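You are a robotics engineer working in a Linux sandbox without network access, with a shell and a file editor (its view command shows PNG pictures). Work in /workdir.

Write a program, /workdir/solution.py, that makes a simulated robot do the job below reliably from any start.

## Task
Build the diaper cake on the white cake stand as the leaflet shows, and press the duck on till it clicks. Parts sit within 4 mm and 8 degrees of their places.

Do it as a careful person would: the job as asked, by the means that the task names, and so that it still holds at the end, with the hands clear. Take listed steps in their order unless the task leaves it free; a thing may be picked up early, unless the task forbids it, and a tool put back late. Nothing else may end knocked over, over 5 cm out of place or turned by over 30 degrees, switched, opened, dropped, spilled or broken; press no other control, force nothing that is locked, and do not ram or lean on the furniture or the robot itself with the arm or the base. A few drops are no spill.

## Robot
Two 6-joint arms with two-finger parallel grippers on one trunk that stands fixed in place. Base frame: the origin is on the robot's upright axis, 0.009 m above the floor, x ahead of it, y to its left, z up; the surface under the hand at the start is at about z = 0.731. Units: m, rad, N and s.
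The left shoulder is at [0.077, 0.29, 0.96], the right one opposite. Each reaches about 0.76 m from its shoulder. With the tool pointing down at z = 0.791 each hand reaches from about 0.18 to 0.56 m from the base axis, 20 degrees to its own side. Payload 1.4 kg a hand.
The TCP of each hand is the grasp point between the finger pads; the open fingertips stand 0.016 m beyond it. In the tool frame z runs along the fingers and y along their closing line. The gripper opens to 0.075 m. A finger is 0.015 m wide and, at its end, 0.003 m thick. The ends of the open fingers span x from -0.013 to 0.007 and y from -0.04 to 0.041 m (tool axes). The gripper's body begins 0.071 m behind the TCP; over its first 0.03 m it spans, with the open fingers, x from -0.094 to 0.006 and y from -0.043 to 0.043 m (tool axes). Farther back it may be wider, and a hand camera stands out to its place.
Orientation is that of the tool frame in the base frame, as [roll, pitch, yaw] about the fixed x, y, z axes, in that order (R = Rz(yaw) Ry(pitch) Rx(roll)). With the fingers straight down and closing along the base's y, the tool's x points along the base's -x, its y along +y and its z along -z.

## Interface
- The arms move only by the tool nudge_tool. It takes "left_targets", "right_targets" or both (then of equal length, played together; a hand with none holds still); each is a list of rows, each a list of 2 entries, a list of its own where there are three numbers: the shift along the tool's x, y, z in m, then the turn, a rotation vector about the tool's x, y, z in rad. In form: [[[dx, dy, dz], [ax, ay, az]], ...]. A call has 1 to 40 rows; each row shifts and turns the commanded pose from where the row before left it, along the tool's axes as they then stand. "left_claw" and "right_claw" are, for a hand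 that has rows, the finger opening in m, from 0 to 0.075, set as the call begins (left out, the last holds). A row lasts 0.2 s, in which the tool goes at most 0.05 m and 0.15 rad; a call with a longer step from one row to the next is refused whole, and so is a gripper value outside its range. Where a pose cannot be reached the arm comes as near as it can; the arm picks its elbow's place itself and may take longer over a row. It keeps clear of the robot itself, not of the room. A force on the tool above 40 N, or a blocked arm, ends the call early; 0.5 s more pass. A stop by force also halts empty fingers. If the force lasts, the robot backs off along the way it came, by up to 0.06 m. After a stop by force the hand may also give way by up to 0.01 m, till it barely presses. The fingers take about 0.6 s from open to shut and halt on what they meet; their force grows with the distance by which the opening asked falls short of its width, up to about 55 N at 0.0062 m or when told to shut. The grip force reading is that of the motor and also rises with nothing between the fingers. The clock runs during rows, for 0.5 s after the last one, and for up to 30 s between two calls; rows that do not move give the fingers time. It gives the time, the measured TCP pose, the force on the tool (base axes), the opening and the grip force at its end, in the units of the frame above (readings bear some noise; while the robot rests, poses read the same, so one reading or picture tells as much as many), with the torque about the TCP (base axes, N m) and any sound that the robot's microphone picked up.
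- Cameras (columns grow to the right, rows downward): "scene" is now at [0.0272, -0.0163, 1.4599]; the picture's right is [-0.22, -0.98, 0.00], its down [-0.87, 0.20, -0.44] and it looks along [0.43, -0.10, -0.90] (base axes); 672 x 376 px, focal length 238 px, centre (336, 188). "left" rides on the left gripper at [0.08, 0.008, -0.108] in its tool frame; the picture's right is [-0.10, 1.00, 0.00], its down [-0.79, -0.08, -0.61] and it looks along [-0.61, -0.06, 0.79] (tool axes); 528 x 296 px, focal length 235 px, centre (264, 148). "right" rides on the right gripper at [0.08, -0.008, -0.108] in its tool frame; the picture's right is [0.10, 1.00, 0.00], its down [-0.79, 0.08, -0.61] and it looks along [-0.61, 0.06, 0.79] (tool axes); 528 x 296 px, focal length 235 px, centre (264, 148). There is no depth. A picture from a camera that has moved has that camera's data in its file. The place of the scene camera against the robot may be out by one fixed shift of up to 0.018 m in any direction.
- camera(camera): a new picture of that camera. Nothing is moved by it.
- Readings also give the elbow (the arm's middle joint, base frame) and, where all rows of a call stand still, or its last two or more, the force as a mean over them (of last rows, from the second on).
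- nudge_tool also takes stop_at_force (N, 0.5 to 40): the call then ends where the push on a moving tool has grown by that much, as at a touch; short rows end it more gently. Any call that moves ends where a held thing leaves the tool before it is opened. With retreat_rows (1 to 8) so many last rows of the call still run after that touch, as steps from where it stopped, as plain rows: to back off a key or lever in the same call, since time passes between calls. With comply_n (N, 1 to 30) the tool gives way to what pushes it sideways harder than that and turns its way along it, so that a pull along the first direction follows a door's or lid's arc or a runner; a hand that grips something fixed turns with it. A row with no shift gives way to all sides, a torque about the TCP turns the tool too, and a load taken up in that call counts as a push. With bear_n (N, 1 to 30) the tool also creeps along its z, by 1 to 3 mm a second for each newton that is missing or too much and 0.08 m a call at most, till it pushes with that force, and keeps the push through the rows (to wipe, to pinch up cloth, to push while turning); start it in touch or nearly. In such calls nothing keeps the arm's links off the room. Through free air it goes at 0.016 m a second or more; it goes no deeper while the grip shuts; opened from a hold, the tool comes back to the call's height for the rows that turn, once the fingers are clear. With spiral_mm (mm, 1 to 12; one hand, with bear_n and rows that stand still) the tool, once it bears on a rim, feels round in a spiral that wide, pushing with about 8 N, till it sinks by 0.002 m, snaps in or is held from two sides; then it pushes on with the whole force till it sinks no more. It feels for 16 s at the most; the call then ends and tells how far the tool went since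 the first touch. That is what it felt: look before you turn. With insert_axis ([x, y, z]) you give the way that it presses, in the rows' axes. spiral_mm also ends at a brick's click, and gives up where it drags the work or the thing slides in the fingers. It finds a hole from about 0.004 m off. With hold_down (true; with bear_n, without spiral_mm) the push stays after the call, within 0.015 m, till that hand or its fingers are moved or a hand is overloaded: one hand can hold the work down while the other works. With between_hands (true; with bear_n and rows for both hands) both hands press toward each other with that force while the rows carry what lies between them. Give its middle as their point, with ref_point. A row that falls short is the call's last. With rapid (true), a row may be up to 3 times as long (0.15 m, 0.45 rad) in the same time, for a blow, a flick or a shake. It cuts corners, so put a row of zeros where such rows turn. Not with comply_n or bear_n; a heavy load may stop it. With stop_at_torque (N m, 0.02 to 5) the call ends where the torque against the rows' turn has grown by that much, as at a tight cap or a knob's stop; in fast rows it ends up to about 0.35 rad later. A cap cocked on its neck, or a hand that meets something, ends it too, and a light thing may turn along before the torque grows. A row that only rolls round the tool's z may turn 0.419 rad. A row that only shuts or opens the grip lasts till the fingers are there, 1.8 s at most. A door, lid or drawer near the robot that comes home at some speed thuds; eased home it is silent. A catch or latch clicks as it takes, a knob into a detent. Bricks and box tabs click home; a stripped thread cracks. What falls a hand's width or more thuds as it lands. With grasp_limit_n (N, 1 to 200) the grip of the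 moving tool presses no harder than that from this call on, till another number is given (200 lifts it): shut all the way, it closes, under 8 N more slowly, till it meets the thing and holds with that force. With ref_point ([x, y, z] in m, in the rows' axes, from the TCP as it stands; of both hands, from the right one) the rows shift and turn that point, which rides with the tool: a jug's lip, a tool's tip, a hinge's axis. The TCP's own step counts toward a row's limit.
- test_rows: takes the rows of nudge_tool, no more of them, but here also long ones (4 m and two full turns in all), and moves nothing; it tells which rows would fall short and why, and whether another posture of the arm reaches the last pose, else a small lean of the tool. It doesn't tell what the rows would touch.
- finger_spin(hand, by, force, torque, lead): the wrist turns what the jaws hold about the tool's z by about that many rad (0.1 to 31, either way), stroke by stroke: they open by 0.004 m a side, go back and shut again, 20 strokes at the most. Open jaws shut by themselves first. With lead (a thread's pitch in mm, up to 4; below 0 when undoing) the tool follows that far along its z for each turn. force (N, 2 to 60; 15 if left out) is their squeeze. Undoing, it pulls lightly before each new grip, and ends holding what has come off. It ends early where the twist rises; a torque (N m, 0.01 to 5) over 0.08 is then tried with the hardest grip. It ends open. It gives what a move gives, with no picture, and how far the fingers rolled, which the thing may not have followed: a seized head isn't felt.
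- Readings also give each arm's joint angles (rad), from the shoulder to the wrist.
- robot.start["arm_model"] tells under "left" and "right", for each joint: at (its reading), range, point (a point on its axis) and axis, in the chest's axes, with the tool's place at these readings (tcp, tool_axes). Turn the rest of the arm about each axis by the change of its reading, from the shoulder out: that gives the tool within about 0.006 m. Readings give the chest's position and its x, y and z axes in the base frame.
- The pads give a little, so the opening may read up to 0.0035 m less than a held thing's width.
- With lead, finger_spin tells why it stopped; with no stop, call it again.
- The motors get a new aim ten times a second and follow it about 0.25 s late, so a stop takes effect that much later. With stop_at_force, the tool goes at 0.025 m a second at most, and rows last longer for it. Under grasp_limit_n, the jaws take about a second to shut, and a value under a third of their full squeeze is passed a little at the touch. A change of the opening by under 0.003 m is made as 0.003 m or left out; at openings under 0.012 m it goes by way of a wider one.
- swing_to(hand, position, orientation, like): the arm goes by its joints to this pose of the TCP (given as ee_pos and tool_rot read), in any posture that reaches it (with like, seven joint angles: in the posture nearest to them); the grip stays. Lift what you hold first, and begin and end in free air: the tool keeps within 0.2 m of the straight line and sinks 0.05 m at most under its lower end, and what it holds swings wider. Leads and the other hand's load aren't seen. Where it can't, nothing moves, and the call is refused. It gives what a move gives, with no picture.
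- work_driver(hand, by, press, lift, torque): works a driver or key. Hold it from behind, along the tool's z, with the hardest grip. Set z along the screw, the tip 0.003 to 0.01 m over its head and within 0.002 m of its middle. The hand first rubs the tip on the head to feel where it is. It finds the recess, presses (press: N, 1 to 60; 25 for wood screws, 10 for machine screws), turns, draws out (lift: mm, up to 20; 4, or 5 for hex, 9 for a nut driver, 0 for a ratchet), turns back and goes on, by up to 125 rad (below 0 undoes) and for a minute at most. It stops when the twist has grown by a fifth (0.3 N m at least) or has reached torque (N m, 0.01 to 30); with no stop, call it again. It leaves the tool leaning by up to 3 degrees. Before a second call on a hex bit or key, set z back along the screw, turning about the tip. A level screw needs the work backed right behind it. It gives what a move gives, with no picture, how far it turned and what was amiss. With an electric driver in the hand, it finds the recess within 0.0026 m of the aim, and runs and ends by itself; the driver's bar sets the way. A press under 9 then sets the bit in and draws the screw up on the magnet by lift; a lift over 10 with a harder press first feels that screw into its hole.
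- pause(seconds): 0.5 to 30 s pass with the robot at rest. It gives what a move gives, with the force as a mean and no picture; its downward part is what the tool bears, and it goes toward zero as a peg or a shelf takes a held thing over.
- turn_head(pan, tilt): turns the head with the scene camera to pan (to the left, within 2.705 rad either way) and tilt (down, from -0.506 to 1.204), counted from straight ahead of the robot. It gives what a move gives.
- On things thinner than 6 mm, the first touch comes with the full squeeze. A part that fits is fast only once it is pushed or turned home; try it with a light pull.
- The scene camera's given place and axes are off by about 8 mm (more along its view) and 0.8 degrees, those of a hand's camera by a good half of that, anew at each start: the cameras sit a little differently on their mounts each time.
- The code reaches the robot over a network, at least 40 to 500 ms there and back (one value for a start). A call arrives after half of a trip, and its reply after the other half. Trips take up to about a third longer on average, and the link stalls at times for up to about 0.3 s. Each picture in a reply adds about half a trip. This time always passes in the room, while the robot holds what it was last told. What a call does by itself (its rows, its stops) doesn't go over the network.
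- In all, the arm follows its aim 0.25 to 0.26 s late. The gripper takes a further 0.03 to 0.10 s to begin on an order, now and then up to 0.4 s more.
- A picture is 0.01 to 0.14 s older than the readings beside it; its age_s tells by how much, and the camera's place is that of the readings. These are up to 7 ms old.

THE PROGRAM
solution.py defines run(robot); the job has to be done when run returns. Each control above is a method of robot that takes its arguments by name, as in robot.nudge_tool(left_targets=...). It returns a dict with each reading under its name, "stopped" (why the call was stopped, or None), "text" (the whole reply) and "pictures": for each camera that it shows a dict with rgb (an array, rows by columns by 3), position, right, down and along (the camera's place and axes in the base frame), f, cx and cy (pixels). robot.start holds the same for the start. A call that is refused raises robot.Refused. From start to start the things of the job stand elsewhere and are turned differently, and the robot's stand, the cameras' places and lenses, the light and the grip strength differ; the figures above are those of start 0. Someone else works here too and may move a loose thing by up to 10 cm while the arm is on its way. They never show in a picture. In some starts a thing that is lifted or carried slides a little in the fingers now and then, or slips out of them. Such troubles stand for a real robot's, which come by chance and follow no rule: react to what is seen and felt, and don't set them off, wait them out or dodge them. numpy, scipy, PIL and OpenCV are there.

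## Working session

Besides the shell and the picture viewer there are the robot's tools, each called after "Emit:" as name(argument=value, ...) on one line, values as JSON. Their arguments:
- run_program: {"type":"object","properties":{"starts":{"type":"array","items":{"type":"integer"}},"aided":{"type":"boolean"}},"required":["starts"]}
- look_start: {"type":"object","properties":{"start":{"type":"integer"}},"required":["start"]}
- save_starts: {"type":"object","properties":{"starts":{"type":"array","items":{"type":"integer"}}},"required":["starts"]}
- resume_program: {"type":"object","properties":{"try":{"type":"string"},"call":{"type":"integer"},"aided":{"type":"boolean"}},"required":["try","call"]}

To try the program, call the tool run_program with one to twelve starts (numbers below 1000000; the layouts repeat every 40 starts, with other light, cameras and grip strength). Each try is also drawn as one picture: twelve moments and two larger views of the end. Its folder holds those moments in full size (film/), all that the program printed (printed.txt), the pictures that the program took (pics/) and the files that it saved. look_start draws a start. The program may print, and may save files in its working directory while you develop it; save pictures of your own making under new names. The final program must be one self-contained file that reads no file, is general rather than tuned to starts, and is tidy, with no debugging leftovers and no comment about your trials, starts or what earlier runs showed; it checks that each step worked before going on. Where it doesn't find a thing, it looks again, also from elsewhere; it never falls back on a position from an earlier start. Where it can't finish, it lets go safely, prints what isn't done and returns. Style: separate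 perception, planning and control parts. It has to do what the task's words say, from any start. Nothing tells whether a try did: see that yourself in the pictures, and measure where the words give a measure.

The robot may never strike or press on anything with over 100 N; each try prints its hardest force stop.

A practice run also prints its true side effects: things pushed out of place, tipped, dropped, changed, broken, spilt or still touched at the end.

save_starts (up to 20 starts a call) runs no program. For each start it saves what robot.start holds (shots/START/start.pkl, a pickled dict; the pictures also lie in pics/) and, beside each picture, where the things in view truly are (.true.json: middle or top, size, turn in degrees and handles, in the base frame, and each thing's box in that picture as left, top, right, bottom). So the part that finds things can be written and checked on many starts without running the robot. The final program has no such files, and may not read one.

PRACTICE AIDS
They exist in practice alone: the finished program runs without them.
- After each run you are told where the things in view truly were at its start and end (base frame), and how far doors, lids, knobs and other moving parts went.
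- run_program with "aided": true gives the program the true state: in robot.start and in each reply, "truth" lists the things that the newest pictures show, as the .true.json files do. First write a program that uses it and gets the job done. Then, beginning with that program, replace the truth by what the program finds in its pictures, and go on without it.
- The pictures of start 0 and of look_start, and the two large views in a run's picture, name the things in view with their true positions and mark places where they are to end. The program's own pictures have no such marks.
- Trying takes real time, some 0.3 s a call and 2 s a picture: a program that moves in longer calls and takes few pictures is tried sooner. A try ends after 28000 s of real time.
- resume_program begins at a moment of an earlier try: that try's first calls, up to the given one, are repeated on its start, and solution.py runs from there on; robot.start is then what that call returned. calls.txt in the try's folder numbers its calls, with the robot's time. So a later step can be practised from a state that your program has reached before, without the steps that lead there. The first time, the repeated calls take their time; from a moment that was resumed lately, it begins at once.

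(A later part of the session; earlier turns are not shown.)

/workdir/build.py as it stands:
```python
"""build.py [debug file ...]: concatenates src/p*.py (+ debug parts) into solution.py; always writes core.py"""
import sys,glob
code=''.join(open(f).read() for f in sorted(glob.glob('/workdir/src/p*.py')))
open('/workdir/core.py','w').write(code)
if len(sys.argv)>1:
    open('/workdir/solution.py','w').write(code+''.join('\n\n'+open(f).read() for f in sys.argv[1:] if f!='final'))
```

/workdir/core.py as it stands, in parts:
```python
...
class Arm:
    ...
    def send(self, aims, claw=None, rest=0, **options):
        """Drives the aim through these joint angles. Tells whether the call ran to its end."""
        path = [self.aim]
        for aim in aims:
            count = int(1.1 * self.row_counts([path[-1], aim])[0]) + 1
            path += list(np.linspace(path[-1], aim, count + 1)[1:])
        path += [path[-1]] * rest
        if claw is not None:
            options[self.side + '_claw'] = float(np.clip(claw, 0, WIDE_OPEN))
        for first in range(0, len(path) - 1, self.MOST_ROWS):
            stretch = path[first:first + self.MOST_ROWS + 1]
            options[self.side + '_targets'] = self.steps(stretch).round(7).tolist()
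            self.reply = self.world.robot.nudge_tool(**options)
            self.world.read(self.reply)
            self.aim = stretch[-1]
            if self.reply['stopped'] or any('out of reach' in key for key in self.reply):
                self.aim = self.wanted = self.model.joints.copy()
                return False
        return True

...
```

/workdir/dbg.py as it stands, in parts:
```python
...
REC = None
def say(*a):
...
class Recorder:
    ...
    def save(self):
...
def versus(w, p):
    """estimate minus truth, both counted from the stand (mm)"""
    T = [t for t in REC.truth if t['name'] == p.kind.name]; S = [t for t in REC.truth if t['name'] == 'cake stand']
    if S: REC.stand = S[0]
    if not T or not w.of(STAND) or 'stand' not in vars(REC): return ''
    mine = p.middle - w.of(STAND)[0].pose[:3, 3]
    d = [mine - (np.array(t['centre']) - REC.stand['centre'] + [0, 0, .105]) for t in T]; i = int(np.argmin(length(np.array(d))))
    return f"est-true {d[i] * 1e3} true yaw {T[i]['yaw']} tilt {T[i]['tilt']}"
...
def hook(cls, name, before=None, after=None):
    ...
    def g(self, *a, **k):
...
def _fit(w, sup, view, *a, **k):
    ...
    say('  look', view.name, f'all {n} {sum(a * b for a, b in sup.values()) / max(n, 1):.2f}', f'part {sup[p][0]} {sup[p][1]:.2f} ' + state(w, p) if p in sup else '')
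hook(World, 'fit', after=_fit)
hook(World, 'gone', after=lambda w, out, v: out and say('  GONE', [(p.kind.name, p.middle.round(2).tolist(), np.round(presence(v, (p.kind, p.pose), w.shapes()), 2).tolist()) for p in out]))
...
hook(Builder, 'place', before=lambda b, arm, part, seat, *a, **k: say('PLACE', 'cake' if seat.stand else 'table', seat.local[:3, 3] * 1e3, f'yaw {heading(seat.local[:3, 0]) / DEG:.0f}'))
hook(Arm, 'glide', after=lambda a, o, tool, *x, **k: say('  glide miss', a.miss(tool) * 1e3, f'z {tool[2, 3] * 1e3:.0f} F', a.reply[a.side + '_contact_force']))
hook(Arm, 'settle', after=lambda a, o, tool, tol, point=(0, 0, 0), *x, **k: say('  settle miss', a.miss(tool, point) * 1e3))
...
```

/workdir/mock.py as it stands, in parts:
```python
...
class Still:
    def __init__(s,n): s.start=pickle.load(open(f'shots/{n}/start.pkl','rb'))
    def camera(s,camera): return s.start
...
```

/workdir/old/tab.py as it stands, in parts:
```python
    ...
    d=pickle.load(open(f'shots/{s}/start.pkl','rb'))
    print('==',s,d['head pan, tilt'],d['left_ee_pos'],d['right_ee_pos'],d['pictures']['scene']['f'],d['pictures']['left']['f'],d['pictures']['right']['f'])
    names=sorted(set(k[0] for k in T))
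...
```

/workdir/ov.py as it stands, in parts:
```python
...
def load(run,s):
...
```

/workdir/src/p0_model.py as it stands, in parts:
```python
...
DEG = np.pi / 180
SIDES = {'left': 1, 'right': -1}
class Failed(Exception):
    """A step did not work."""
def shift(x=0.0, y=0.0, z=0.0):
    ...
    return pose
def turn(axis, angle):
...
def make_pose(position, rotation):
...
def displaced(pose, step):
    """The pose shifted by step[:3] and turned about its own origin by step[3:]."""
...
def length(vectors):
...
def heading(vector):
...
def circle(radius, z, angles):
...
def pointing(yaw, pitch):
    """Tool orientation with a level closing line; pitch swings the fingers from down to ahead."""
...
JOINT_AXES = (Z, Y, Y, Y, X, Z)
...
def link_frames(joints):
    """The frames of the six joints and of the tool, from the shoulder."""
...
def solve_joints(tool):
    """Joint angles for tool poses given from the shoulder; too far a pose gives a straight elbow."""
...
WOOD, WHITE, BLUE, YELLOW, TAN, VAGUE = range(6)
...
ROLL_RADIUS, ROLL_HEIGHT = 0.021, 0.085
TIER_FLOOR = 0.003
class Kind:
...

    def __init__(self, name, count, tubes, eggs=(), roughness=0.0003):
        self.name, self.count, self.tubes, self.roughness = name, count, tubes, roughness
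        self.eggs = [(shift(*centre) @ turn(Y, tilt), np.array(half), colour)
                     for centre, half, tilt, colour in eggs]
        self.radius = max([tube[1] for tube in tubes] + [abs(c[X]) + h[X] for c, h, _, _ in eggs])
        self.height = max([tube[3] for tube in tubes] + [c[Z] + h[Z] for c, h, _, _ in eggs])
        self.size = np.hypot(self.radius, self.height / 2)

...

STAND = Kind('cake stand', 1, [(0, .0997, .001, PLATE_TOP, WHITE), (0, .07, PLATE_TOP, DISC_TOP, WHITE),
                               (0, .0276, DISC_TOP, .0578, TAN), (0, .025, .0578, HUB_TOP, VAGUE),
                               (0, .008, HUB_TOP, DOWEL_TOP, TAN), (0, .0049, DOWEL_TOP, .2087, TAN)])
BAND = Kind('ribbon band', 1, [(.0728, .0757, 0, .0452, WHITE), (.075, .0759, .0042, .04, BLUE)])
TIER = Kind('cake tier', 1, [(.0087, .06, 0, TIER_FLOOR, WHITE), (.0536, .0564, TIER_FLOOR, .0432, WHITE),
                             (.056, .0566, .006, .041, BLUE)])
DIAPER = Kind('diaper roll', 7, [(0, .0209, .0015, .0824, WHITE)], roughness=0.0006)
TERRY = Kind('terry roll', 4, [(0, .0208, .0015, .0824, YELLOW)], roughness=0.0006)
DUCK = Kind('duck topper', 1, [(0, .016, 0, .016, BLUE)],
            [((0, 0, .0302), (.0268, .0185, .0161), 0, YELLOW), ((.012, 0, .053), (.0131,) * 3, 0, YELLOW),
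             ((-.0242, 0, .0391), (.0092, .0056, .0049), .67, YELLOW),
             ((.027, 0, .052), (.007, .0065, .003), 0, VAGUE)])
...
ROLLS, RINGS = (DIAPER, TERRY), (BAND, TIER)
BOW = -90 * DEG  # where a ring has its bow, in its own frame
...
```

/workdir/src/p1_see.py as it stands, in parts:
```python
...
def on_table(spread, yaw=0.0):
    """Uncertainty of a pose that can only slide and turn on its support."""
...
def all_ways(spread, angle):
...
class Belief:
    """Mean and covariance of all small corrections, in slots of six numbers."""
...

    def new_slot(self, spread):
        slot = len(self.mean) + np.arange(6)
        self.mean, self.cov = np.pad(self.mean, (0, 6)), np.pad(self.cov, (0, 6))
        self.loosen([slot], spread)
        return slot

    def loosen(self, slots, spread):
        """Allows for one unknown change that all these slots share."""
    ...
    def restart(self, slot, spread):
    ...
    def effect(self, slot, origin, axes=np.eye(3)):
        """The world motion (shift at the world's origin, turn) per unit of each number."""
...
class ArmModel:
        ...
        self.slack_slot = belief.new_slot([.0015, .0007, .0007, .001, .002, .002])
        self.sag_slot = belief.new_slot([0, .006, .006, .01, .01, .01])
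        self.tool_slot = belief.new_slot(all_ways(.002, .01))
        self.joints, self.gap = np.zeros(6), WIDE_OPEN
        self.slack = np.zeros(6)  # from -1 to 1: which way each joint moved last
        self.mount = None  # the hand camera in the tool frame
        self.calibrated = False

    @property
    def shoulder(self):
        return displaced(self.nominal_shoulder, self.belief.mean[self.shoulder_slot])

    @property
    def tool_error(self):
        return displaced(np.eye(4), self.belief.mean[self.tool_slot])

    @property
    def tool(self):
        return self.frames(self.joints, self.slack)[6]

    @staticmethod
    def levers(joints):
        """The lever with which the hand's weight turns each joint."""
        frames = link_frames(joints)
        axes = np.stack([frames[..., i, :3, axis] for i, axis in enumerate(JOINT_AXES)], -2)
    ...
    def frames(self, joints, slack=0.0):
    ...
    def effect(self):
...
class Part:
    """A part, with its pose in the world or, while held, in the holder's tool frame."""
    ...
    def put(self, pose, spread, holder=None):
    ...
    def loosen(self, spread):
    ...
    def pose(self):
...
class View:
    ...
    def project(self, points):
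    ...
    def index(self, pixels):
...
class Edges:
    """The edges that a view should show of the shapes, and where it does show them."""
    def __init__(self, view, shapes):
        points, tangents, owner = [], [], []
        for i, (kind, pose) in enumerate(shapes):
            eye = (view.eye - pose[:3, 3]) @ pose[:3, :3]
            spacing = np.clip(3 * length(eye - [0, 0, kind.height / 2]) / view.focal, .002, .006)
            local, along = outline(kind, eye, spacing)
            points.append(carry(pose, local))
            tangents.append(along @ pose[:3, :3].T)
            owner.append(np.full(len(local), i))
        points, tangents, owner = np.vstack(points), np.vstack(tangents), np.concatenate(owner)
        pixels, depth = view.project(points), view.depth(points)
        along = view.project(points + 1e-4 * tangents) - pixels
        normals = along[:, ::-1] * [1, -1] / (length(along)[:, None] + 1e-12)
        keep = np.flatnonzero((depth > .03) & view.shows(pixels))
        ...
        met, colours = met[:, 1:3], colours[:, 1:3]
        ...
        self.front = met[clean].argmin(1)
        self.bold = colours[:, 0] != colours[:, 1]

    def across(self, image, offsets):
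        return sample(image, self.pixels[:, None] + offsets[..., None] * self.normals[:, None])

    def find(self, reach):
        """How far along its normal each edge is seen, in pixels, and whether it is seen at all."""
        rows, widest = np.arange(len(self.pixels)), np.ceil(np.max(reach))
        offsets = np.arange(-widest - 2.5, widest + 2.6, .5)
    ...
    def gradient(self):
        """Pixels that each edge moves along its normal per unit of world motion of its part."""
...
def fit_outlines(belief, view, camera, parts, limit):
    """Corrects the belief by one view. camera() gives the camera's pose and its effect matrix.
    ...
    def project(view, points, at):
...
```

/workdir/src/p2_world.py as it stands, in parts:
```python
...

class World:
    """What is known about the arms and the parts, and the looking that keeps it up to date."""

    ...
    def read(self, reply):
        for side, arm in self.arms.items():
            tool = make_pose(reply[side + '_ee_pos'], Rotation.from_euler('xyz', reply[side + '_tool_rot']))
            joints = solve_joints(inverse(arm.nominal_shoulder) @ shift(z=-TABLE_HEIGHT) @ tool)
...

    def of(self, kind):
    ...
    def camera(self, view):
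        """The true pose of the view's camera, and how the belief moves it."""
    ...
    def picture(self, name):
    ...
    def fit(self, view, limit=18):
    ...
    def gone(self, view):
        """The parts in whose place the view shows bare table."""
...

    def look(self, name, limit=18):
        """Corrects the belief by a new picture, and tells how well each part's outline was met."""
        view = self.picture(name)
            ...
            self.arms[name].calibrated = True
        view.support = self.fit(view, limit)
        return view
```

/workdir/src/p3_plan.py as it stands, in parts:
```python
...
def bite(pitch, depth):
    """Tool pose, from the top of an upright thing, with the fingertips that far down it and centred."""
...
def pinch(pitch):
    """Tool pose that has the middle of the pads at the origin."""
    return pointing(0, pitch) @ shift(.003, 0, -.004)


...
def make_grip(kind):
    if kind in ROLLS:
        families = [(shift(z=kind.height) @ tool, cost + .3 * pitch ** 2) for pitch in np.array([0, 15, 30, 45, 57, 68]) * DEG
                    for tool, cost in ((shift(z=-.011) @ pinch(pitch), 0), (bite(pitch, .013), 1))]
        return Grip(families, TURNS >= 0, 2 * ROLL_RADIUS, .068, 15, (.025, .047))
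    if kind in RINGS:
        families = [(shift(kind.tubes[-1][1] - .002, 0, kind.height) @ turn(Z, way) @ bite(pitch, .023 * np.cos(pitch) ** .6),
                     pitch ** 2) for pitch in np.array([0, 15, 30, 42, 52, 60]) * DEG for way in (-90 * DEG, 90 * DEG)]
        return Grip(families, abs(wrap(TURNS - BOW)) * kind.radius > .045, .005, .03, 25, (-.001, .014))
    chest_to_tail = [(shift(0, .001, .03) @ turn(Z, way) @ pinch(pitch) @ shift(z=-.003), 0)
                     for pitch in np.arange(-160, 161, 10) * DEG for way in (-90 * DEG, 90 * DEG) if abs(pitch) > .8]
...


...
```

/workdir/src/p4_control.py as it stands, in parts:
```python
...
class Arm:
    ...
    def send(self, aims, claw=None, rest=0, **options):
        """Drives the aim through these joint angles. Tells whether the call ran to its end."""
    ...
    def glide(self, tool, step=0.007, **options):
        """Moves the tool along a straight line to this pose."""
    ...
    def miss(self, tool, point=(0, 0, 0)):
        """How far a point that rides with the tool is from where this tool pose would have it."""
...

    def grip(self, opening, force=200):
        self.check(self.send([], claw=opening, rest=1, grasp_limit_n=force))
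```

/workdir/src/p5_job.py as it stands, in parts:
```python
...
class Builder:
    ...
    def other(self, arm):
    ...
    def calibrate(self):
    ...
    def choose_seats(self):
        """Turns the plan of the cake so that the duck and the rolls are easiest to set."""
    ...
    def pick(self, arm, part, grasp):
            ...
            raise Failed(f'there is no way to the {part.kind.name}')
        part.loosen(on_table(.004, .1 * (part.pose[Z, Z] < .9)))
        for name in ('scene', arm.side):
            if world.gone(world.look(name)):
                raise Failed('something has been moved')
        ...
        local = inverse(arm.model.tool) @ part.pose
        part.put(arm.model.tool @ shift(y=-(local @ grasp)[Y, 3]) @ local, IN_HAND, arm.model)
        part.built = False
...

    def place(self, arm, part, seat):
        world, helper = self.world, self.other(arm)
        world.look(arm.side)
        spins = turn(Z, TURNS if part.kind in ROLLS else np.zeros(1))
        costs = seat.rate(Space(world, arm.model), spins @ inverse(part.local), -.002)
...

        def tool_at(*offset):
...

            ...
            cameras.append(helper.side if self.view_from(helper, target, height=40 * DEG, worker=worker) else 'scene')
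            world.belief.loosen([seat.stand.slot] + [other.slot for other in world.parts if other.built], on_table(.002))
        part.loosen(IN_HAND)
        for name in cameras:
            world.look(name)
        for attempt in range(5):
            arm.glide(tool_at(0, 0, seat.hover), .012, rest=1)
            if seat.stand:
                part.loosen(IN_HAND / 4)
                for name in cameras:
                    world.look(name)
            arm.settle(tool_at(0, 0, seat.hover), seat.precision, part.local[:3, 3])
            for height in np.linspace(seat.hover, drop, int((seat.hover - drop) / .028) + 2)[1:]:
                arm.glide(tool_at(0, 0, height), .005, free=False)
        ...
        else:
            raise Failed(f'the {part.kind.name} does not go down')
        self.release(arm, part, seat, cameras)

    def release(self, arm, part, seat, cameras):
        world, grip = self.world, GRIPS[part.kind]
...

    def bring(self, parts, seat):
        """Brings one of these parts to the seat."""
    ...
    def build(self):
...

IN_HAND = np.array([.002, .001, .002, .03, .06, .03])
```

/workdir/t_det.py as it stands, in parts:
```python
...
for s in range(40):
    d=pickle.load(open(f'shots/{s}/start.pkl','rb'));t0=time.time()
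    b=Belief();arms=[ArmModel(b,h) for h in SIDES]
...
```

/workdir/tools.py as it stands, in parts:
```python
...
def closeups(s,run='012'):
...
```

View /workdir/v/a.png

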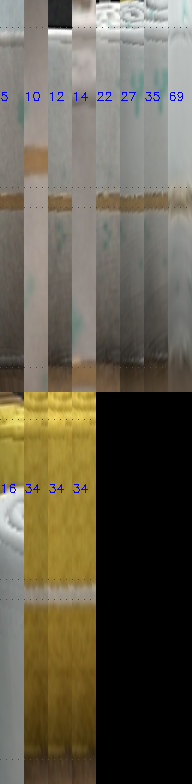

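```bash
cd /workdir && python - <<'E'
s=open('src/p0_model.py').read()
s=s.replace("eggs=(), roughness=0.0003):\n        self.name, self.count, self.tubes, self.roughness = name, count, tubes, roughness","eggs=(), roughness=0.0003, rounding=0.0):\n        self.name, self.count, self.tubes = name, count, tubes\n        self.roughness, self.rounding = roughness, rounding")
s=s.replace("(.075, .0759, .0042, .04, BLUE)","(.0757, .0759, .0042, .04, BLUE)").replace("(.056, .0566, .006, .041, BLUE)","(.0564, .0566, .006, .041, BLUE)")
s=s.replace("[(0, .0209, .0015, .0824, WHITE)], roughness=0.0006)","[(0, .0209, 0, .084, WHITE), (.0209, .0211, .04, .044, TAN)],\n              roughness=0.0005, rounding=0.003)")
s=s.replace("[(0, .0208, .0015, .0824, YELLOW)], roughness=0.0006)","[(0, .0208, 0, .084, YELLOW), (.0208, .021, .04, .044, WHITE)],\n             roughness=0.0005, rounding=0.003)")
open('src/p0_model.py','w').write(s)
s=open('src/p1_see.py').read()
s=s.replace("""        self.bold = colours[:, 0] != colours[:, 1]
""","""        self.bold = colours[:, 0] != colours[:, 1]
        # Seen aslant, a rounded rim lies inside the sharp one.
        facing = self.gradient()[:, :3] / length(self.gradient()[:, :3])[:, None]
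        slant = np.arcsin(abs(np.sum(facing * np.array([pose[:3, Z] for _, pose in shapes])[self.owner], 1)).clip(0, 1))
        inset = np.array([kind.rounding for kind, _ in shapes])[self.owner] * (np.sin(slant) + np.cos(slant) - 1)
        self.points += facing * (inset * (2 * self.front - 1) * (np.ptp(met[clean], axis=1) > .015))[:, None]
        self.pixels = view.project(self.points)
""")
open('src/p1_see.py','w').write(s)
E
python build.py
cat > t_k.py <<'E'
from ov import *
from collections import defaultdict
D=defaultdict(list);res=defaultdict(list)
for s in (33,32):
    get,L,log=load(13,s);st=pickle.load(open(f'shots/{s}/start.pkl','rb'))
    P=lambda o,h:shift(-.06,-.3*SIDES[h],-.96)@make_pose(o[h+'_ee_pos'],Rotation.from_euler('xyz',o[h+'_tool_rot']))
    cmd={h:P(st,h) for h in SIDES}
    for n,kw,o in log:
        for h in SIDES:
            if h+'_targets' in kw:
                for d,r in kw[h+'_targets']: cmd[h]=cmd[h]@make_pose(d,Rotation.from_rotvec(r))
                q=solve_joints(P(o,h));F=link_frames(q);ax=F[range(6),:3,JOINT_AXES]
                tau=np.cross(ax,F[6,:3,3]-F[:6,:3,3])@o[h+'_contact_force']+ax@o[h+'_moment']
                D[s,h].append((solve_joints(cmd[h])-q,tau))
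    for i in L:
        if L[i][0]=='scene': continue
        v,sh,T=get(i);E=Edges(v,sh)
        if len(E.owner)<5: continue
        t,ok=E.find(np.full(len(E.owner),3.));g=E.gradient()[:,:3]
        for j in np.flatnonzero(ok&E.bold&(E.depth<.35)):
            k,Pp=sh[E.owner[j]]
            if Pp[2,2]<.99999: continue
            l=(E.points[j]-Pp[:3,3]);u=g[j]/length(g[j])
            if abs(u[2])>.5: res[k.name,round(l[2]*500)*2,'steep' if abs(u[2])<.85 else 'level'].append(t[j]/length(g[j])*np.sign(u[2])*1e3)
for k,d in D.items():
    d=np.array(d);print(k,[f'{np.polyfit(d[:,0,j],d[:,1,j],1)[0]:.1f}({np.corrcoef(d[:,0,j],d[:,1,j])[0,1]:.2f})' for j in range(6)])
for k in sorted(res):
    if len(res[k])>25: print(k,len(res[k]),np.percentile(res[k],[25,50,75]))
E
python t_k.py
```

```text
(33, 'left') ['-21.3(-0.14)', '8.7(0.18)', '-50.5(-0.54)', '21.8(0.23)', '-1.8(-0.07)', '-0.0(-0.00)']
(33, 'right') ['-52.4(-0.28)', '-37.7(-0.74)', '-40.8(-0.60)', '10.1(0.21)', '-7.8(-0.32)', '-5.1(-0.41)']
(32, 'left') ['-25.9(-0.23)', '-29.5(-0.56)', '-58.6(-0.58)', '12.6(0.19)', '-2.0(-0.13)', '-4.9(-0.34)']
(32, 'right') ['-29.6(-0.46)', '-32.3(-0.56)', '-56.4(-0.75)', '8.1(0.15)', '-6.1(-0.37)', '-4.5(-0.40)']
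('cake stand', 2, 'steep') 274 [-0.36 -0.21 -0.09]
('cake stand', 14, 'steep') 462 [-0.36 -0.21 -0.01]
('cake stand', 20, 'steep') 253 [-0.39 -0.21 -0.06]
('cake stand', 58, 'steep') 28 [-0.04  0.29  0.71]
('cake tier', 0, 'level') 60 [-0.89 -0.18  1.54]
('cake tier', 0, 'steep') 210 [-0.27  0.97  1.72]
('cake tier', 6, 'level') 121 [1.22 1.47 1.73]
('cake tier', 6, 'steep') 192 [1.19 1.5  1.76]
('cake tier', 40, 'level') 172 [-2.49 -2.26 -1.71]
('cake tier', 40, 'steep') 118 [-2.03 -1.55 -0.76]
('cake tier', 42, 'level') 55 [-2.01 -1.64 -1.2 ]
('cake tier', 42, 'steep') 56 [-1.95 -1.36 -0.34]
('cake tier', 44, 'level') 156 [-0.15 -0.03  0.11]
('cake tier', 44, 'steep') 249 [-0.14 -0.05  0.03]
('diaper roll', 0, 'level') 113 [-0.48  0.4   0.85]
('diaper roll', 0, 'steep') 280 [-0.73 -0.22  0.22]
('diaper roll', 40, 'level') 735 [-1.83 -0.67  0.12]
('diaper roll', 40, 'steep') 428 [-0.88 -0.47 -0.1 ]
('diaper roll', 44, 'level') 825 [-1.81 -1.06 -0.27]
('diaper roll', 44, 'steep') 443 [-1.   -0.56 -0.25]
('diaper roll', 84, 'level') 616 [-0.77 -0.29  0.17]
('diaper roll', 84, 'steep') 408 [-0.4  -0.07  0.19]
('ribbon band', 0, 'level') 52 [-0.14 -0.03  0.32]
('ribbon band', 0, 'steep') 129 [-0.23 -0.09  0.11]
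('ribbon band', 4, 'steep') 216 [0.07 0.53 0.84]
('ribbon band', 40, 'steep') 573 [0.07 0.43 0.77]
('ribbon band', 46, 'level') 916 [-0.    0.2   0.77]
('ribbon band', 46, 'steep') 992 [0.31 0.94 1.51]
('terry roll', 0, 'level') 70 [-2.06 -1.54 -0.79]
('terry roll', 0, 'steep') 211 [-0.64 -0.21  0.27]
('terry roll', 40, 'level') 483 [-1.56 -1.14 -0.65]
('terry roll', 40, 'steep') 298 [-0.91 -0.72 -0.52]
('terry roll', 44, 'level') 523 [-1.44 -0.84 -0.25]
('terry roll', 44, 'steep') 304 [-0.63 -0.35 -0.09]
('terry roll', 84, 'level') 624 [-1.06 -0.64 -0.2 ]
('terry roll', 84, 'steep') 439 [-0.72 -0.25  0.06]
```

```bash
cd /workdir && sed -i 's/(.0564, .0566, .006, .041, BLUE)/(.0564, .0566, .0074, .0395, BLUE)/; s/(.0757, .0759, .0042, .04, BLUE)/(.0757, .0759, .0047, .0404, BLUE)/; s/.0211, .04, .044, TAN/.0211, .0396, .0435, TAN/; s/.021, .04, .044, WHITE/.021, .0395, .0436, WHITE/; s/(.0728, .0757, 0, .0452, WHITE)/(.0728, .0757, 0, .0457, WHITE)/' src/p0_model.py && python build.py && cat > t_res.py <<'E'
from ov import *
from collections import defaultdict
res=defaultdict(list)
def use(V,shapes):
    B=Belief();parts=[]
    for k,P in shapes: p=Part(B,k);p.put(P,on_table(.002,.1*(k is DUCK)));parts.append(p)
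    slot=B.new_slot(np.zeros(6))
    for rnd in range(2):
      for v in V:
        B.restart(slot,all_ways(.001,.003));P0=v.pose.copy()
        def cam():
            P=displaced(P0,B.mean[slot]);return P,B.effect(slot,P[:3,3])
        fit_outlines(B,v,cam,parts,6)
        if rnd==0: continue
        sh=[(p.kind,p.pose) for p in parts];E=Edges(v,sh)
        if len(E.owner)<5: continue
        t,ok=E.find(np.full(len(E.owner),3.));g=E.gradient()[:,:3]
        for j in np.flatnonzero(ok&E.bold&(E.depth<.33)):
            k,Pp=sh[E.owner[j]]
            if k is DUCK: continue
            l=(E.points[j]-Pp[:3,3]);u=g[j]/length(g[j]);r=l[:2]/length(l[:2])
            zz=np.array([z for tb in k.tubes for z in tb[2:4]]);z=zz[abs(zz-l[2]).argmin()]
            res[k.name,round(z*1e3,1) if abs(u[2])>.02 else -1,round(length(l[:2])*200)*5].append((u[:2]@r,u[2],t[j]/length(g[j])*1e3))
for s in (33,35,12):
    V,sh,T=closeups(s);use(V,sh)
for k in sorted(res):
    d=np.array(res[k])
    if len(d)>40:
        x=least_squares(lambda x:np.r_[d[:,:2]@x-d[:,2],.5*x],[0,0],loss='soft_l1',f_scale=.2);print(k,len(d),'dr,dz',x.x,'mad',np.median(abs(x.fun)).round(2))
E
python t_res.py
```

```text
('cake stand', -1, 10) 449 dr,dz [-0.07  0.  ] mad 0.2
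('cake stand', -1, 30) 505 dr,dz [ 0.   -0.05] mad 0.14
('cake stand', -1, 100) 181 dr,dz [0.29 0.04] mad 0.14
('cake stand', np.float64(1.0), 100) 763 dr,dz [0.23 0.27] mad 0.2
('cake stand', np.float64(14.0), 100) 1892 dr,dz [0.04 0.06] mad 0.12
('cake stand', np.float64(20.0), 30) 524 dr,dz [-0.04  0.1 ] mad 0.14
('cake stand', np.float64(57.8), 30) 116 dr,dz [0.09 1.28] mad 0.14
('cake tier', -1, 55) 158 dr,dz [0.19 0.05] mad 0.37
('cake tier', -1, 60) 201 dr,dz [0.24 0.02] mad 0.14
('cake tier', np.float64(0.0), 10) 318 dr,dz [-0.32  2.12] mad 0.16
('cake tier', np.float64(0.0), 60) 988 dr,dz [0.24 1.24] mad 0.32
('cake tier', np.float64(3.0), 10) 268 dr,dz [-0.22 -0.33] mad 0.13
('cake tier', np.float64(3.0), 60) 247 dr,dz [ 0.21 -0.42] mad 0.22
('cake tier', np.float64(7.4), 55) 959 dr,dz [0.29 0.83] mad 0.23
('cake tier', np.float64(39.5), 55) 928 dr,dz [-0.4  -0.84] mad 0.31
('cake tier', np.float64(43.2), 55) 2016 dr,dz [ 0.26 -0.08] mad 0.15
('diaper roll', -1, 20) 1893 dr,dz [0.13 0.  ] mad 0.14
('diaper roll', np.float64(0.0), 20) 933 dr,dz [-0.26 -0.04] mad 0.33
('diaper roll', np.float64(39.6), 20) 682 dr,dz [0.12 0.27] mad 0.11
('diaper roll', np.float64(43.5), 20) 692 dr,dz [ 0.11 -0.08] mad 0.2
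('diaper roll', np.float64(84.0), 20) 830 dr,dz [-0.44  0.5 ] mad 0.17
('ribbon band', -1, 75) 116 dr,dz [ 0.21 -0.02] mad 0.17
('ribbon band', np.float64(0.0), 75) 1928 dr,dz [-0.2   0.04] mad 0.16
('ribbon band', np.float64(4.7), 75) 208 dr,dz [0.17 0.17] mad 0.14
('ribbon band', np.float64(40.4), 75) 861 dr,dz [-0.47 -0.67] mad 0.3
('ribbon band', np.float64(45.7), 75) 2965 dr,dz [ 0.1  -0.15] mad 0.13
('terry roll', -1, 20) 1929 dr,dz [ 0.09 -0.03] mad 0.21
('terry roll', np.float64(0.0), 20) 750 dr,dz [-0.39 -0.39] mad 0.35
('terry roll', np.float64(39.5), 20) 832 dr,dz [0.5  0.19] mad 0.21
('terry roll', np.float64(43.6), 20) 811 dr,dz [0.07 0.57] mad 0.26
('terry roll', np.float64(84.0), 20) 1154 dr,dz [-0.45  0.27] mad 0.32
```

```bash
cd /workdir && python - <<'E'
s=open('src/p0_model.py').read()
s=s.replace("(.0087, .06, 0, TIER_FLOOR, WHITE), (.0536, .0564, TIER_FLOOR, .0432, WHITE)","(.0085, .0602, .001, TIER_FLOOR, WHITE), (.0538, .0566, TIER_FLOOR, .0433, WHITE)")
s=s.replace("(.0564, .0566, .0074, .0395, BLUE)","(.0566, .0568, .0079, .0391, BLUE)").replace(".0047, .0404, BLUE",".0048, .04, BLUE")
s=s.replace("(0, .0997, .001,","(0, .0999, .001,")
s=s.replace("(0, .0209, 0, .084, WHITE), (.0209, .0211, .0396, .0435, TAN)","(0, ROLL_RADIUS, 0, .0843, WHITE), (ROLL_RADIUS, .0212, .0398, .0436, TAN)")
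s=s.replace("(0, .0208, 0, .084, YELLOW), (.0208, .021, .0395, .0436, WHITE)","(0, ROLL_RADIUS, 0, .0843, YELLOW), (ROLL_RADIUS, .0212, .0396, .0439, WHITE)").replace("rounding=0.003)","rounding=0.0038)")
open('src/p0_model.py','w').write(s)

s=open('src/p1_see.py').read()
s=s.replace('''    def new_slot(self, spread):''','''    @property
    def state(self):
        return self.mean.copy(), self.cov.copy()

    @state.setter
    def state(self, state):
        self.mean, self.cov = state[0].copy(), state[1].copy()

    def new_slot(self, spread):''')
open('src/p1_see.py','w').write(s)

s=open('src/p2_world.py').read()
s=s.replace('''    def look(self, name, limit=18):
        """Corrects the belief by a new picture, and tells how well each part's outline was met."""''','''    def look(self, name, suspect=None):
        """Corrects the belief by a new picture. The suspect part may have been moved or have slid in
        the fingers; that is believed if the picture then fits clearly better."""''')
s=s.replace('''        view.support = self.fit(view, limit)
        return view
''','''        before = self.belief.state
        view.support = self.fit(view)
        if suspect and view.support[suspect][1] < .85:
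            unmoved, self.belief.state = self.belief.state, before
            suspect.loosen(SLIDE if suspect.holder else on_table(.012, .15 * (suspect.pose[Z, Z] < .9)))
            support = self.fit(view, 36)
            if support[suspect][0] >= 15 and support[suspect][1] > view.support[suspect][1] + .15:
                view.support = support
            else:
                self.belief.state = unmoved
        view.pose = self.camera(view)[0]
        return view
''')
s=s.replace('''class World:
''','''SLIDE = np.array([.006, .0005, .006, .02, .15, .02])  # how a part can shift between the pads


class World:
''')
open('src/p2_world.py','w').write(s)

s=open('src/p3_plan.py').read()
s=s.replace("return pointing(0, pitch) @ shift(.003, 0, -.004)","return pointing(0, pitch) @ shift(.003, 0, -.007)")
s=s.replace(" @ pinch(pitch) @ shift(z=-.003)"," @ pinch(pitch)")
s=s.replace("(shift(z=-.011) @ pinch(pitch), 0)","(shift(z=-.013) @ pinch(pitch), 0)").replace("cost + .3 * pitch ** 2","cost + .6 * pitch ** 2")
s=s.replace("""(shift(kind.tubes[-1][1] - .002, 0, kind.height) @ turn(Z, way) @ bite(pitch, .023 * np.cos(pitch) ** .6),
                     pitch ** 2) for pitch""","""(shift(kind.tubes[-1][0] - .0014, 0, kind.height - .013) @ turn(Z, way) @ pinch(pitch), pitch ** 2)
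                    for pitch""")
open('src/p3_plan.py','w').write(s)

s=open('src/p5_job.py').read()
s=s.replace("part.loosen(on_table(.004, .1 * (part.pose[Z, Z] < .9)))","part.loosen(on_table(.001, .02 * (part.pose[Z, Z] < .9)))")
s=s.replace("if world.gone(world.look(name)):","if world.gone(world.look(name, part)):")
s=s.replace("        world.look(arm.side)\n        spins","        world.look(arm.side, part)\n        spins")
s=s.replace("""        part.loosen(IN_HAND)
        for name in cameras:
            world.look(name)
""","""        for name in cameras:
            world.look(name, part)
""")
s=s.replace("""                part.loosen(IN_HAND / 4)
                for name in cameras:
                    world.look(name)
""","""                part.loosen(IN_HAND / 2)
                for name in cameras:
                    world.look(name, part)
""")
s=s.replace("on_table(.002))\n","on_table(.001))\n")
old=s[s.index("            for height in np.linspace(seat.hover"):s.index("        else:\n            raise Failed(f'the {part.kind.name} does not go down')")]
s=s.replace(old,"""            if self.lower(arm, part, seat, tool_at(0, 0, seat.hover), seat.hover - drop):
                break
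""")
s=s.replace('''    def release(self''','''    def lower(self, arm, part, seat, tool, depth):
        return arm.lower(tool, depth)

    def release(self''')
s=s.replace("IN_HAND = np.array([.002, .001, .002, .03, .06, .03])","IN_HAND = np.array([.0008, .0005, .0008, .015, .015, .015])")
s=s.replace("@ local, IN_HAND, arm.model)","@ local, IN_HAND * (2 if part.kind not in ROLLS else 1), arm.model)")
open('src/p5_job.py','w').write(s)

s=open('src/p4_control.py').read()
s=s.replace('''    def grip(self''','''    def lower(self, tool, depth):
        """Goes straight down from this pose, in stages. Tells whether nothing held the tool up."""
        lag = 0.0
        for down in np.linspace(0, depth, int(depth / .028) + 2)[1:]:
            self.glide(shift(z=-down - lag) @ tool, .005, free=False)
            behind = self.miss(shift(z=-down) @ tool)[Z]
            if behind > .005:
                return False
            lag += behind
        if behind > .0015:
            self.glide(shift(z=-depth - lag) @ tool, .002, free=False)
        return True

    def grip(self''')
open('src/p4_control.py','w').write(s)
s=open('dbg.py').read()
s=s.replace("    d = [mine - (np.array(t['centre'])","    bow = lambda t: circle({BAND: .003, TIER: .001}.get(p.kind, 0), 0, t['yaw'] * DEG + BOW)\n    d = [mine - (np.array(t['centre']) - bow(t)")
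s=s.replace("hook(World, 'fit', after=_fit)","hook(World, 'look', after=lambda w, v, *a, **k: _fit(w, v.support, v))\nhook(World, 'search', after=lambda w, o, v: _fit(w, {}, v))")
s+='''
def is_start(robot, *ns):
    return any(np.allclose(robot.start['left_ee_pos'], STARTS[n], atol=.002) for n in ns)
'''
import pickle
s+='STARTS = '+repr({n:list(map(float,pickle.load(open(f'shots/{n}/start.pkl','rb'))['left_ee_pos'])) for n in range(40)})+'\n'
open('dbg.py','w').write(s)
E
cat > e5.py <<'E'
def true_bows(self):
    self.world.look('scene')
    for k in RINGS:
        p = self.world.of(k)[0]; t = [t for t in REC.truth if t['name'] == k.name][0]
        p.anchor = p.anchor @ turn(Z, t['yaw'] * DEG - heading(p.pose[:3, 0])); p.oriented = True
Builder.find_bows = true_bows
class Done(Exception): pass
def duck_lower(self, arm, part, seat, tool, depth):
    if part.kind is not DUCK: return arm.lower(tool, depth)
    w = self.world; h = self.other(arm).side
    for d in (.008, .014, .02, .028):
        arm.glide(shift(z=-d) @ tool, .003, free=False); w.look(h, part); say('   socket at', (part.pose[:3, 3] - seat.pose[:3, 3]) * 1e3)
    K = np.array([80, 80, 80, 40, 10, 10.]); q0 = arm.model.joints.copy(); aim0 = arm.aim.copy()
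    F = arm.model.frames(q0); ax = F[range(6), :3, JOINT_AXES]; lever = np.cross(ax, part.pose[:3, 3] - F[:6, :3, 3])[:, 2]
    for force in (3, 6, 10, 14, 18, 22, 26, 30):
        ok = arm.send(np.linspace(arm.aim, aim0 - force * lever / K, 4)[1:], rest=2)
        r = arm.reply
        say('push', force, ok, 'dq', (arm.model.joints - q0) * 1e3, 'aim', (arm.aim - arm.model.joints) * 1e3, r[arm.side + '_contact_force'], r[arm.side + '_moment'], 'socket', (part.pose[:3, 3] - seat.pose[:3, 3]) * 1e3)
        w.look(h, part)
        if 'click' in r['text'].lower() or not ok: say(r['text']); break
    arm.send(np.linspace(arm.aim, arm.model.joints, 4)[1:], rest=2)
    return True
Builder.lower = duck_lower
def run(robot):
    robot = Recorder(robot)
    try:
        b = Builder(robot)
        if is_start(robot, 32, 31):
            b.calibrate(); b.choose_seats(); b.bring(b.world.of(DUCK), b.seats[DUCK][0])
        else: b.build()
    except Exception: print(traceback.format_exc()[-200:])
    robot.save()
E
python build.py dbg.py e5.py && python -c "import solution"
```

```text
(no output)
```

Emit:
run_program(starts=[32,31,33,38], aided=true)

```text
start 32: the program ran to its end; ended at 127 s after 64 calls; force stops 0; side effects: none; picture: runs/014_start32/film.png
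truly, at the start (base frame, m): cake stand middle [0.434, -0.011, 0.841], turned -96.0 degrees; ribbon band middle [0.516, 0.244, 0.759], turned -98.0 degrees; cake tier middle [0.611, -0.184, 0.758], turned 5.0 degrees; diaper roll middle [0.283, -0.051, 0.778], turned -95.0 degrees; diaper roll middle [0.327, 0.17, 0.778], turned 27.0 degrees; diaper roll middle [0.278, 0.413, 0.778], turned -80.0 degrees; diaper roll middle [0.351, 0.359, 0.778], turned -75.0 degrees; diaper roll middle [0.339, 0.527, 0.778], turned -99.0 degrees; diaper roll middle [0.461, 0.397, 0.778], turned -124.0 degrees; terry roll middle [0.404, -0.187, 0.778], turned -144.0 degrees; terry roll middle [0.618, -0.032, 0.778], turned -39.0 degrees; terry roll middle [0.257, -0.16, 0.778], turned -120.0 degrees; terry roll middle [0.341, -0.305, 0.778], turned 71.0 degrees; duck topper middle [0.426, -0.368, 0.752], turned 150.0 degrees
truly, at the end (base frame, m): cake stand middle [0.434, -0.011, 0.841], turned -96.0 degrees; ribbon band middle [0.516, 0.244, 0.759], turned -98.0 degrees; cake tier middle [0.611, -0.184, 0.758], turned 5.0 degrees; diaper roll middle [0.283, -0.051, 0.778], turned -95.0 degrees; diaper roll middle [0.327, 0.17, 0.778], turned 27.0 degrees; diaper roll middle [0.278, 0.413, 0.778], turned -80.0 degrees; diaper roll middle [0.351, 0.359, 0.778], turned -75.0 degrees; diaper roll middle [0.575, 0.39, 0.778], turned 159.0 degrees; diaper roll middle [0.339, 0.527, 0.778], turned -99.0 degrees; diaper roll middle [0.461, 0.397, 0.778], turned -124.0 degrees; terry roll middle [0.404, -0.187, 0.778], turned -144.0 degrees; terry roll middle [0.618, -0.032, 0.778], turned -39.0 degrees; terry roll middle [0.257, -0.16, 0.778], turned -120.0 degrees; terry roll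 middle [0.341, -0.305, 0.778], turned 71.0 degrees; duck topper middle [0.433, -0.011, 0.969], turned 155.0 degrees
  ~~~~~~~~~~~~^^^^^^^^^^^^^^^^^^^^^^^^^^
  File "solution.py", line 1519, in release
    raise Failed(f'the {part.kind.name} does not sit right')
<run_path>.Failed: the duck topper does not sit right

start 31: the program ran to its end; ended at 133 s after 71 calls; force stops 0; side effects: none; picture: runs/014_start31/film.png
truly, at the start (base frame, m): cake stand middle [0.533, -0.028, 0.838], turned 95.0 degrees; ribbon band middle [0.542, 0.179, 0.756], turned -90.0 degrees; cake tier middle [0.611, -0.256, 0.755], turned -78.0 degrees; diaper roll middle [0.379, 0.229, 0.775], turned 168.0 degrees; diaper roll middle [0.381, 0.118, 0.775], turned 60.0 degrees; diaper roll middle [0.353, -0.069, 0.775], turned -58.0 degrees; diaper roll middle [0.387, 0.322, 0.775], turned 7.0 degrees; diaper roll middle [0.318, 0.37, 0.775], turned -30.0 degrees; diaper roll middle [0.513, 0.382, 0.775], turned -9.0 degrees; diaper roll middle [0.375, 0.45, 0.775], turned -17.0 degrees; terry roll middle [0.553, -0.39, 0.775], turned -93.0 degrees; terry roll middle [0.453, -0.198, 0.775], turned -41.0 degrees; terry roll middle [0.384, -0.309, 0.775], turned -18.0 degrees; terry roll middle [0.369, 0.026, 0.775], turned 116.0 degrees; duck topper middle [0.448, -0.406, 0.75], turned 0.0 degrees; wide purple spool middle [0.374, 0.629, 0.767], turned 2.0 degrees
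truly, at the end (base frame, m): cake stand middle [0.533, -0.028, 0.838], turned 95.0 degrees; ribbon band middle [0.542, 0.179, 0.756], turned -90.0 degrees; cake tier middle [0.611, -0.256, 0.755], turned -78.0 degrees; diaper roll middle [0.379, 0.229, 0.775], turned 168.0 degrees; diaper roll middle [0.381, 0.118, 0.775], turned 60.0 degrees; diaper roll middle [0.353, -0.069, 0.775], turned -58.0 degrees; diaper roll middle [0.387, 0.322, 0.775], turned 7.0 degrees; diaper roll middle [0.318, 0.37, 0.775], turned -30.0 degrees; diaper roll middle [0.513, 0.382, 0.775], turned -9.0 degrees; diaper roll middle [0.375, 0.45, 0.775], turned -17.0 degrees; terry roll middle [0.553, -0.39, 0.775], turned -93.0 degrees; terry roll middle [0.453, -0.198, 0.775], turned -41.0 degrees; terry roll middle [0.384, -0.309, 0.775], turned -18.0 degrees; terry roll middle [0.369, 0.026, 0.775], turned 116.0 degrees; duck topper middle [0.533, -0.027, 0.966], turned 115.0 degrees; diaper cake leaflet middle [0.784, 0.192, 0.866], turned -98.0 degrees
  ~~~~~~~~~~~~^^^^^^^^^^^^^^^^^^^^^^^^^^
  File "solution.py", line 1519, in release
    raise Failed(f'the {part.kind.name} does not sit right')
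<run_path>.Failed: the duck topper does not sit right

start 33: the program ran to its end; ended at 555 s after 258 calls; force stops 0; side effects: none; picture: runs/014_start33/film.png
truly, at the start (base frame, m): cake stand middle [0.434, -0.039, 0.837], turned -94.0 degrees; ribbon band middle [0.513, 0.178, 0.755], turned -73.0 degrees; cake tier middle [0.614, -0.202, 0.754], turned 0.0 degrees; diaper roll middle [0.337, 0.405, 0.775], turned -146.0 degrees; diaper roll middle [0.367, 0.114, 0.775], turned -160.0 degrees; diaper roll middle [0.273, -0.175, 0.775], turned -24.0 degrees; diaper roll middle [0.268, -0.007, 0.775], turned -114.0 degrees; diaper roll middle [0.3, 0.208, 0.775], turned -179.0 degrees; diaper roll middle [0.334, 0.302, 0.775], turned 12.0 degrees; diaper roll middle [0.428, 0.344, 0.775], turned 5.0 degrees; terry roll middle [0.249, -0.344, 0.775], turned 172.0 degrees; terry roll middle [0.292, -0.27, 0.775], turned 180.0 degrees; terry roll middle [0.577, -0.379, 0.775], turned 171.0 degrees; terry roll middle [0.447, -0.225, 0.775], turned 37.0 degrees; duck topper middle [0.372, -0.478, 0.749], turned 62.0 degrees
truly, at the end (base frame, m): cake stand middle [0.435, -0.037, 0.837], turned -94.0 degrees; ribbon band middle [0.437, -0.035, 0.771], turned 140.0 degrees; cake tier middle [0.614, -0.202, 0.754], turned 0.0 degrees; diaper roll middle [0.403, -0.074, 0.796], turned -149.0 degrees; diaper roll middle [0.45, -0.084, 0.796], turned 171.0 degrees; diaper roll middle [0.481, -0.017, 0.796], turned -45.0 degrees; diaper roll middle [0.448, 0.011, 0.796], turned -111.0 degrees; diaper roll middle [0.483, -0.058, 0.796], turned -151.0 degrees; diaper roll middle [0.385, -0.034, 0.796], turned -123.0 degrees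; diaper roll middle [0.405, 0.005, 0.796], turned -16.0 degrees; terry roll middle [0.249, -0.344, 0.775], turned 172.0 degrees; terry roll middle [0.292, -0.27, 0.775], turned 180.0 degrees; terry roll middle [0.577, -0.379, 0.775], turned 171.0 degrees; terry roll middle [0.447, -0.225, 0.775], turned 37.0 degrees; duck topper middle [0.372, -0.478, 0.749], turned 62.0 degrees
  ~~~~~~~~~~~~^^^^^^^^^^^^^^^^^^^^^^^^^^
  File "solution.py", line 1519, in release
    raise Failed(f'the {part.kind.name} does not sit right')
<run_path>.Failed: the diaper roll does not sit right

start 38: the program ran to its end; ended at 744 s after 426 calls; force stops 0; side effects: none; picture: runs/014_start38/film.png
truly, at the start (base frame, m): cake stand middle [0.45, 0.005, 0.849], turned -89.0 degrees; ribbon band middle [0.523, 0.244, 0.767], turned -177.0 degrees; cake tier middle [0.602, -0.23, 0.766], turned 119.0 degrees; diaper roll middle [0.382, 0.253, 0.786], turned 117.0 degrees; diaper roll middle [0.308, 0.184, 0.786], turned 6.0 degrees; diaper roll middle [0.397, 0.163, 0.786], turned 72.0 degrees; diaper roll middle [0.281, -0.005, 0.786], turned 174.0 degrees; diaper roll middle [0.296, 0.08, 0.786], turned -18.0 degrees; diaper roll middle [0.303, 0.393, 0.786], turned 159.0 degrees; diaper roll middle [0.465, 0.402, 0.786], turned 53.0 degrees; terry roll middle [0.498, -0.431, 0.786], turned 59.0 degrees; terry roll middle [0.357, -0.327, 0.786], turned 39.0 degrees; terry roll middle [0.285, -0.078, 0.786], turned -95.0 degrees; terry roll middle [0.276, -0.211, 0.786], turned -97.0 degrees; duck topper middle [0.386, -0.201, 0.761], turned -180.0 degrees
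truly, at the end (base frame, m): cake stand middle [0.454, 0.005, 0.849], turned -88.0 degrees; ribbon band middle [0.455, 0.007, 0.783], turned 152.0 degrees; cake tier middle [0.455, 0.006, 0.872], turned 150.0 degrees; diaper roll middle [0.402, 0.002, 0.807], turned 103.0 degrees; diaper roll middle [0.504, -0.008, 0.807], turned 33.0 degrees; diaper roll middle [0.476, -0.04, 0.807], turned 71.0 degrees; diaper roll middle [0.456, 0.056, 0.807], turned -173.0 degrees; diaper roll middle [0.417, 0.041, 0.807], turned -65.0 degrees; diaper roll middle [0.426, -0.037, 0.807], turned 65.0 degrees; terry roll middle [0.462, -0.024, 0.896], turned 142.0 degrees; terry roll middle [0.449, 0.037, 0.896], turned 104.0 degrees; terry roll middle [0.484, 0.014, 0.896], turned -41.0 degrees; terry roll middle [0.424, -0.003, 0.896], turned -45.0 degrees; duck topper middle [0.344, -0.248, 0.761], turned 96.0 degrees; wide purple spool middle [0.382, 0.66, 0.778], turned -1.0 degrees; wide pink spool middle [0.383, 0.728, 0.778], turned -1.0 degrees
  ~~~~~~~~~~~~^^^^^^^^^^^^^^^^^^^^^^^^^^
  File "solution.py", line 1519, in release
    raise Failed(f'the {part.kind.name} does not sit right')
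<run_path>.Failed: the duck topper does not sit right
```

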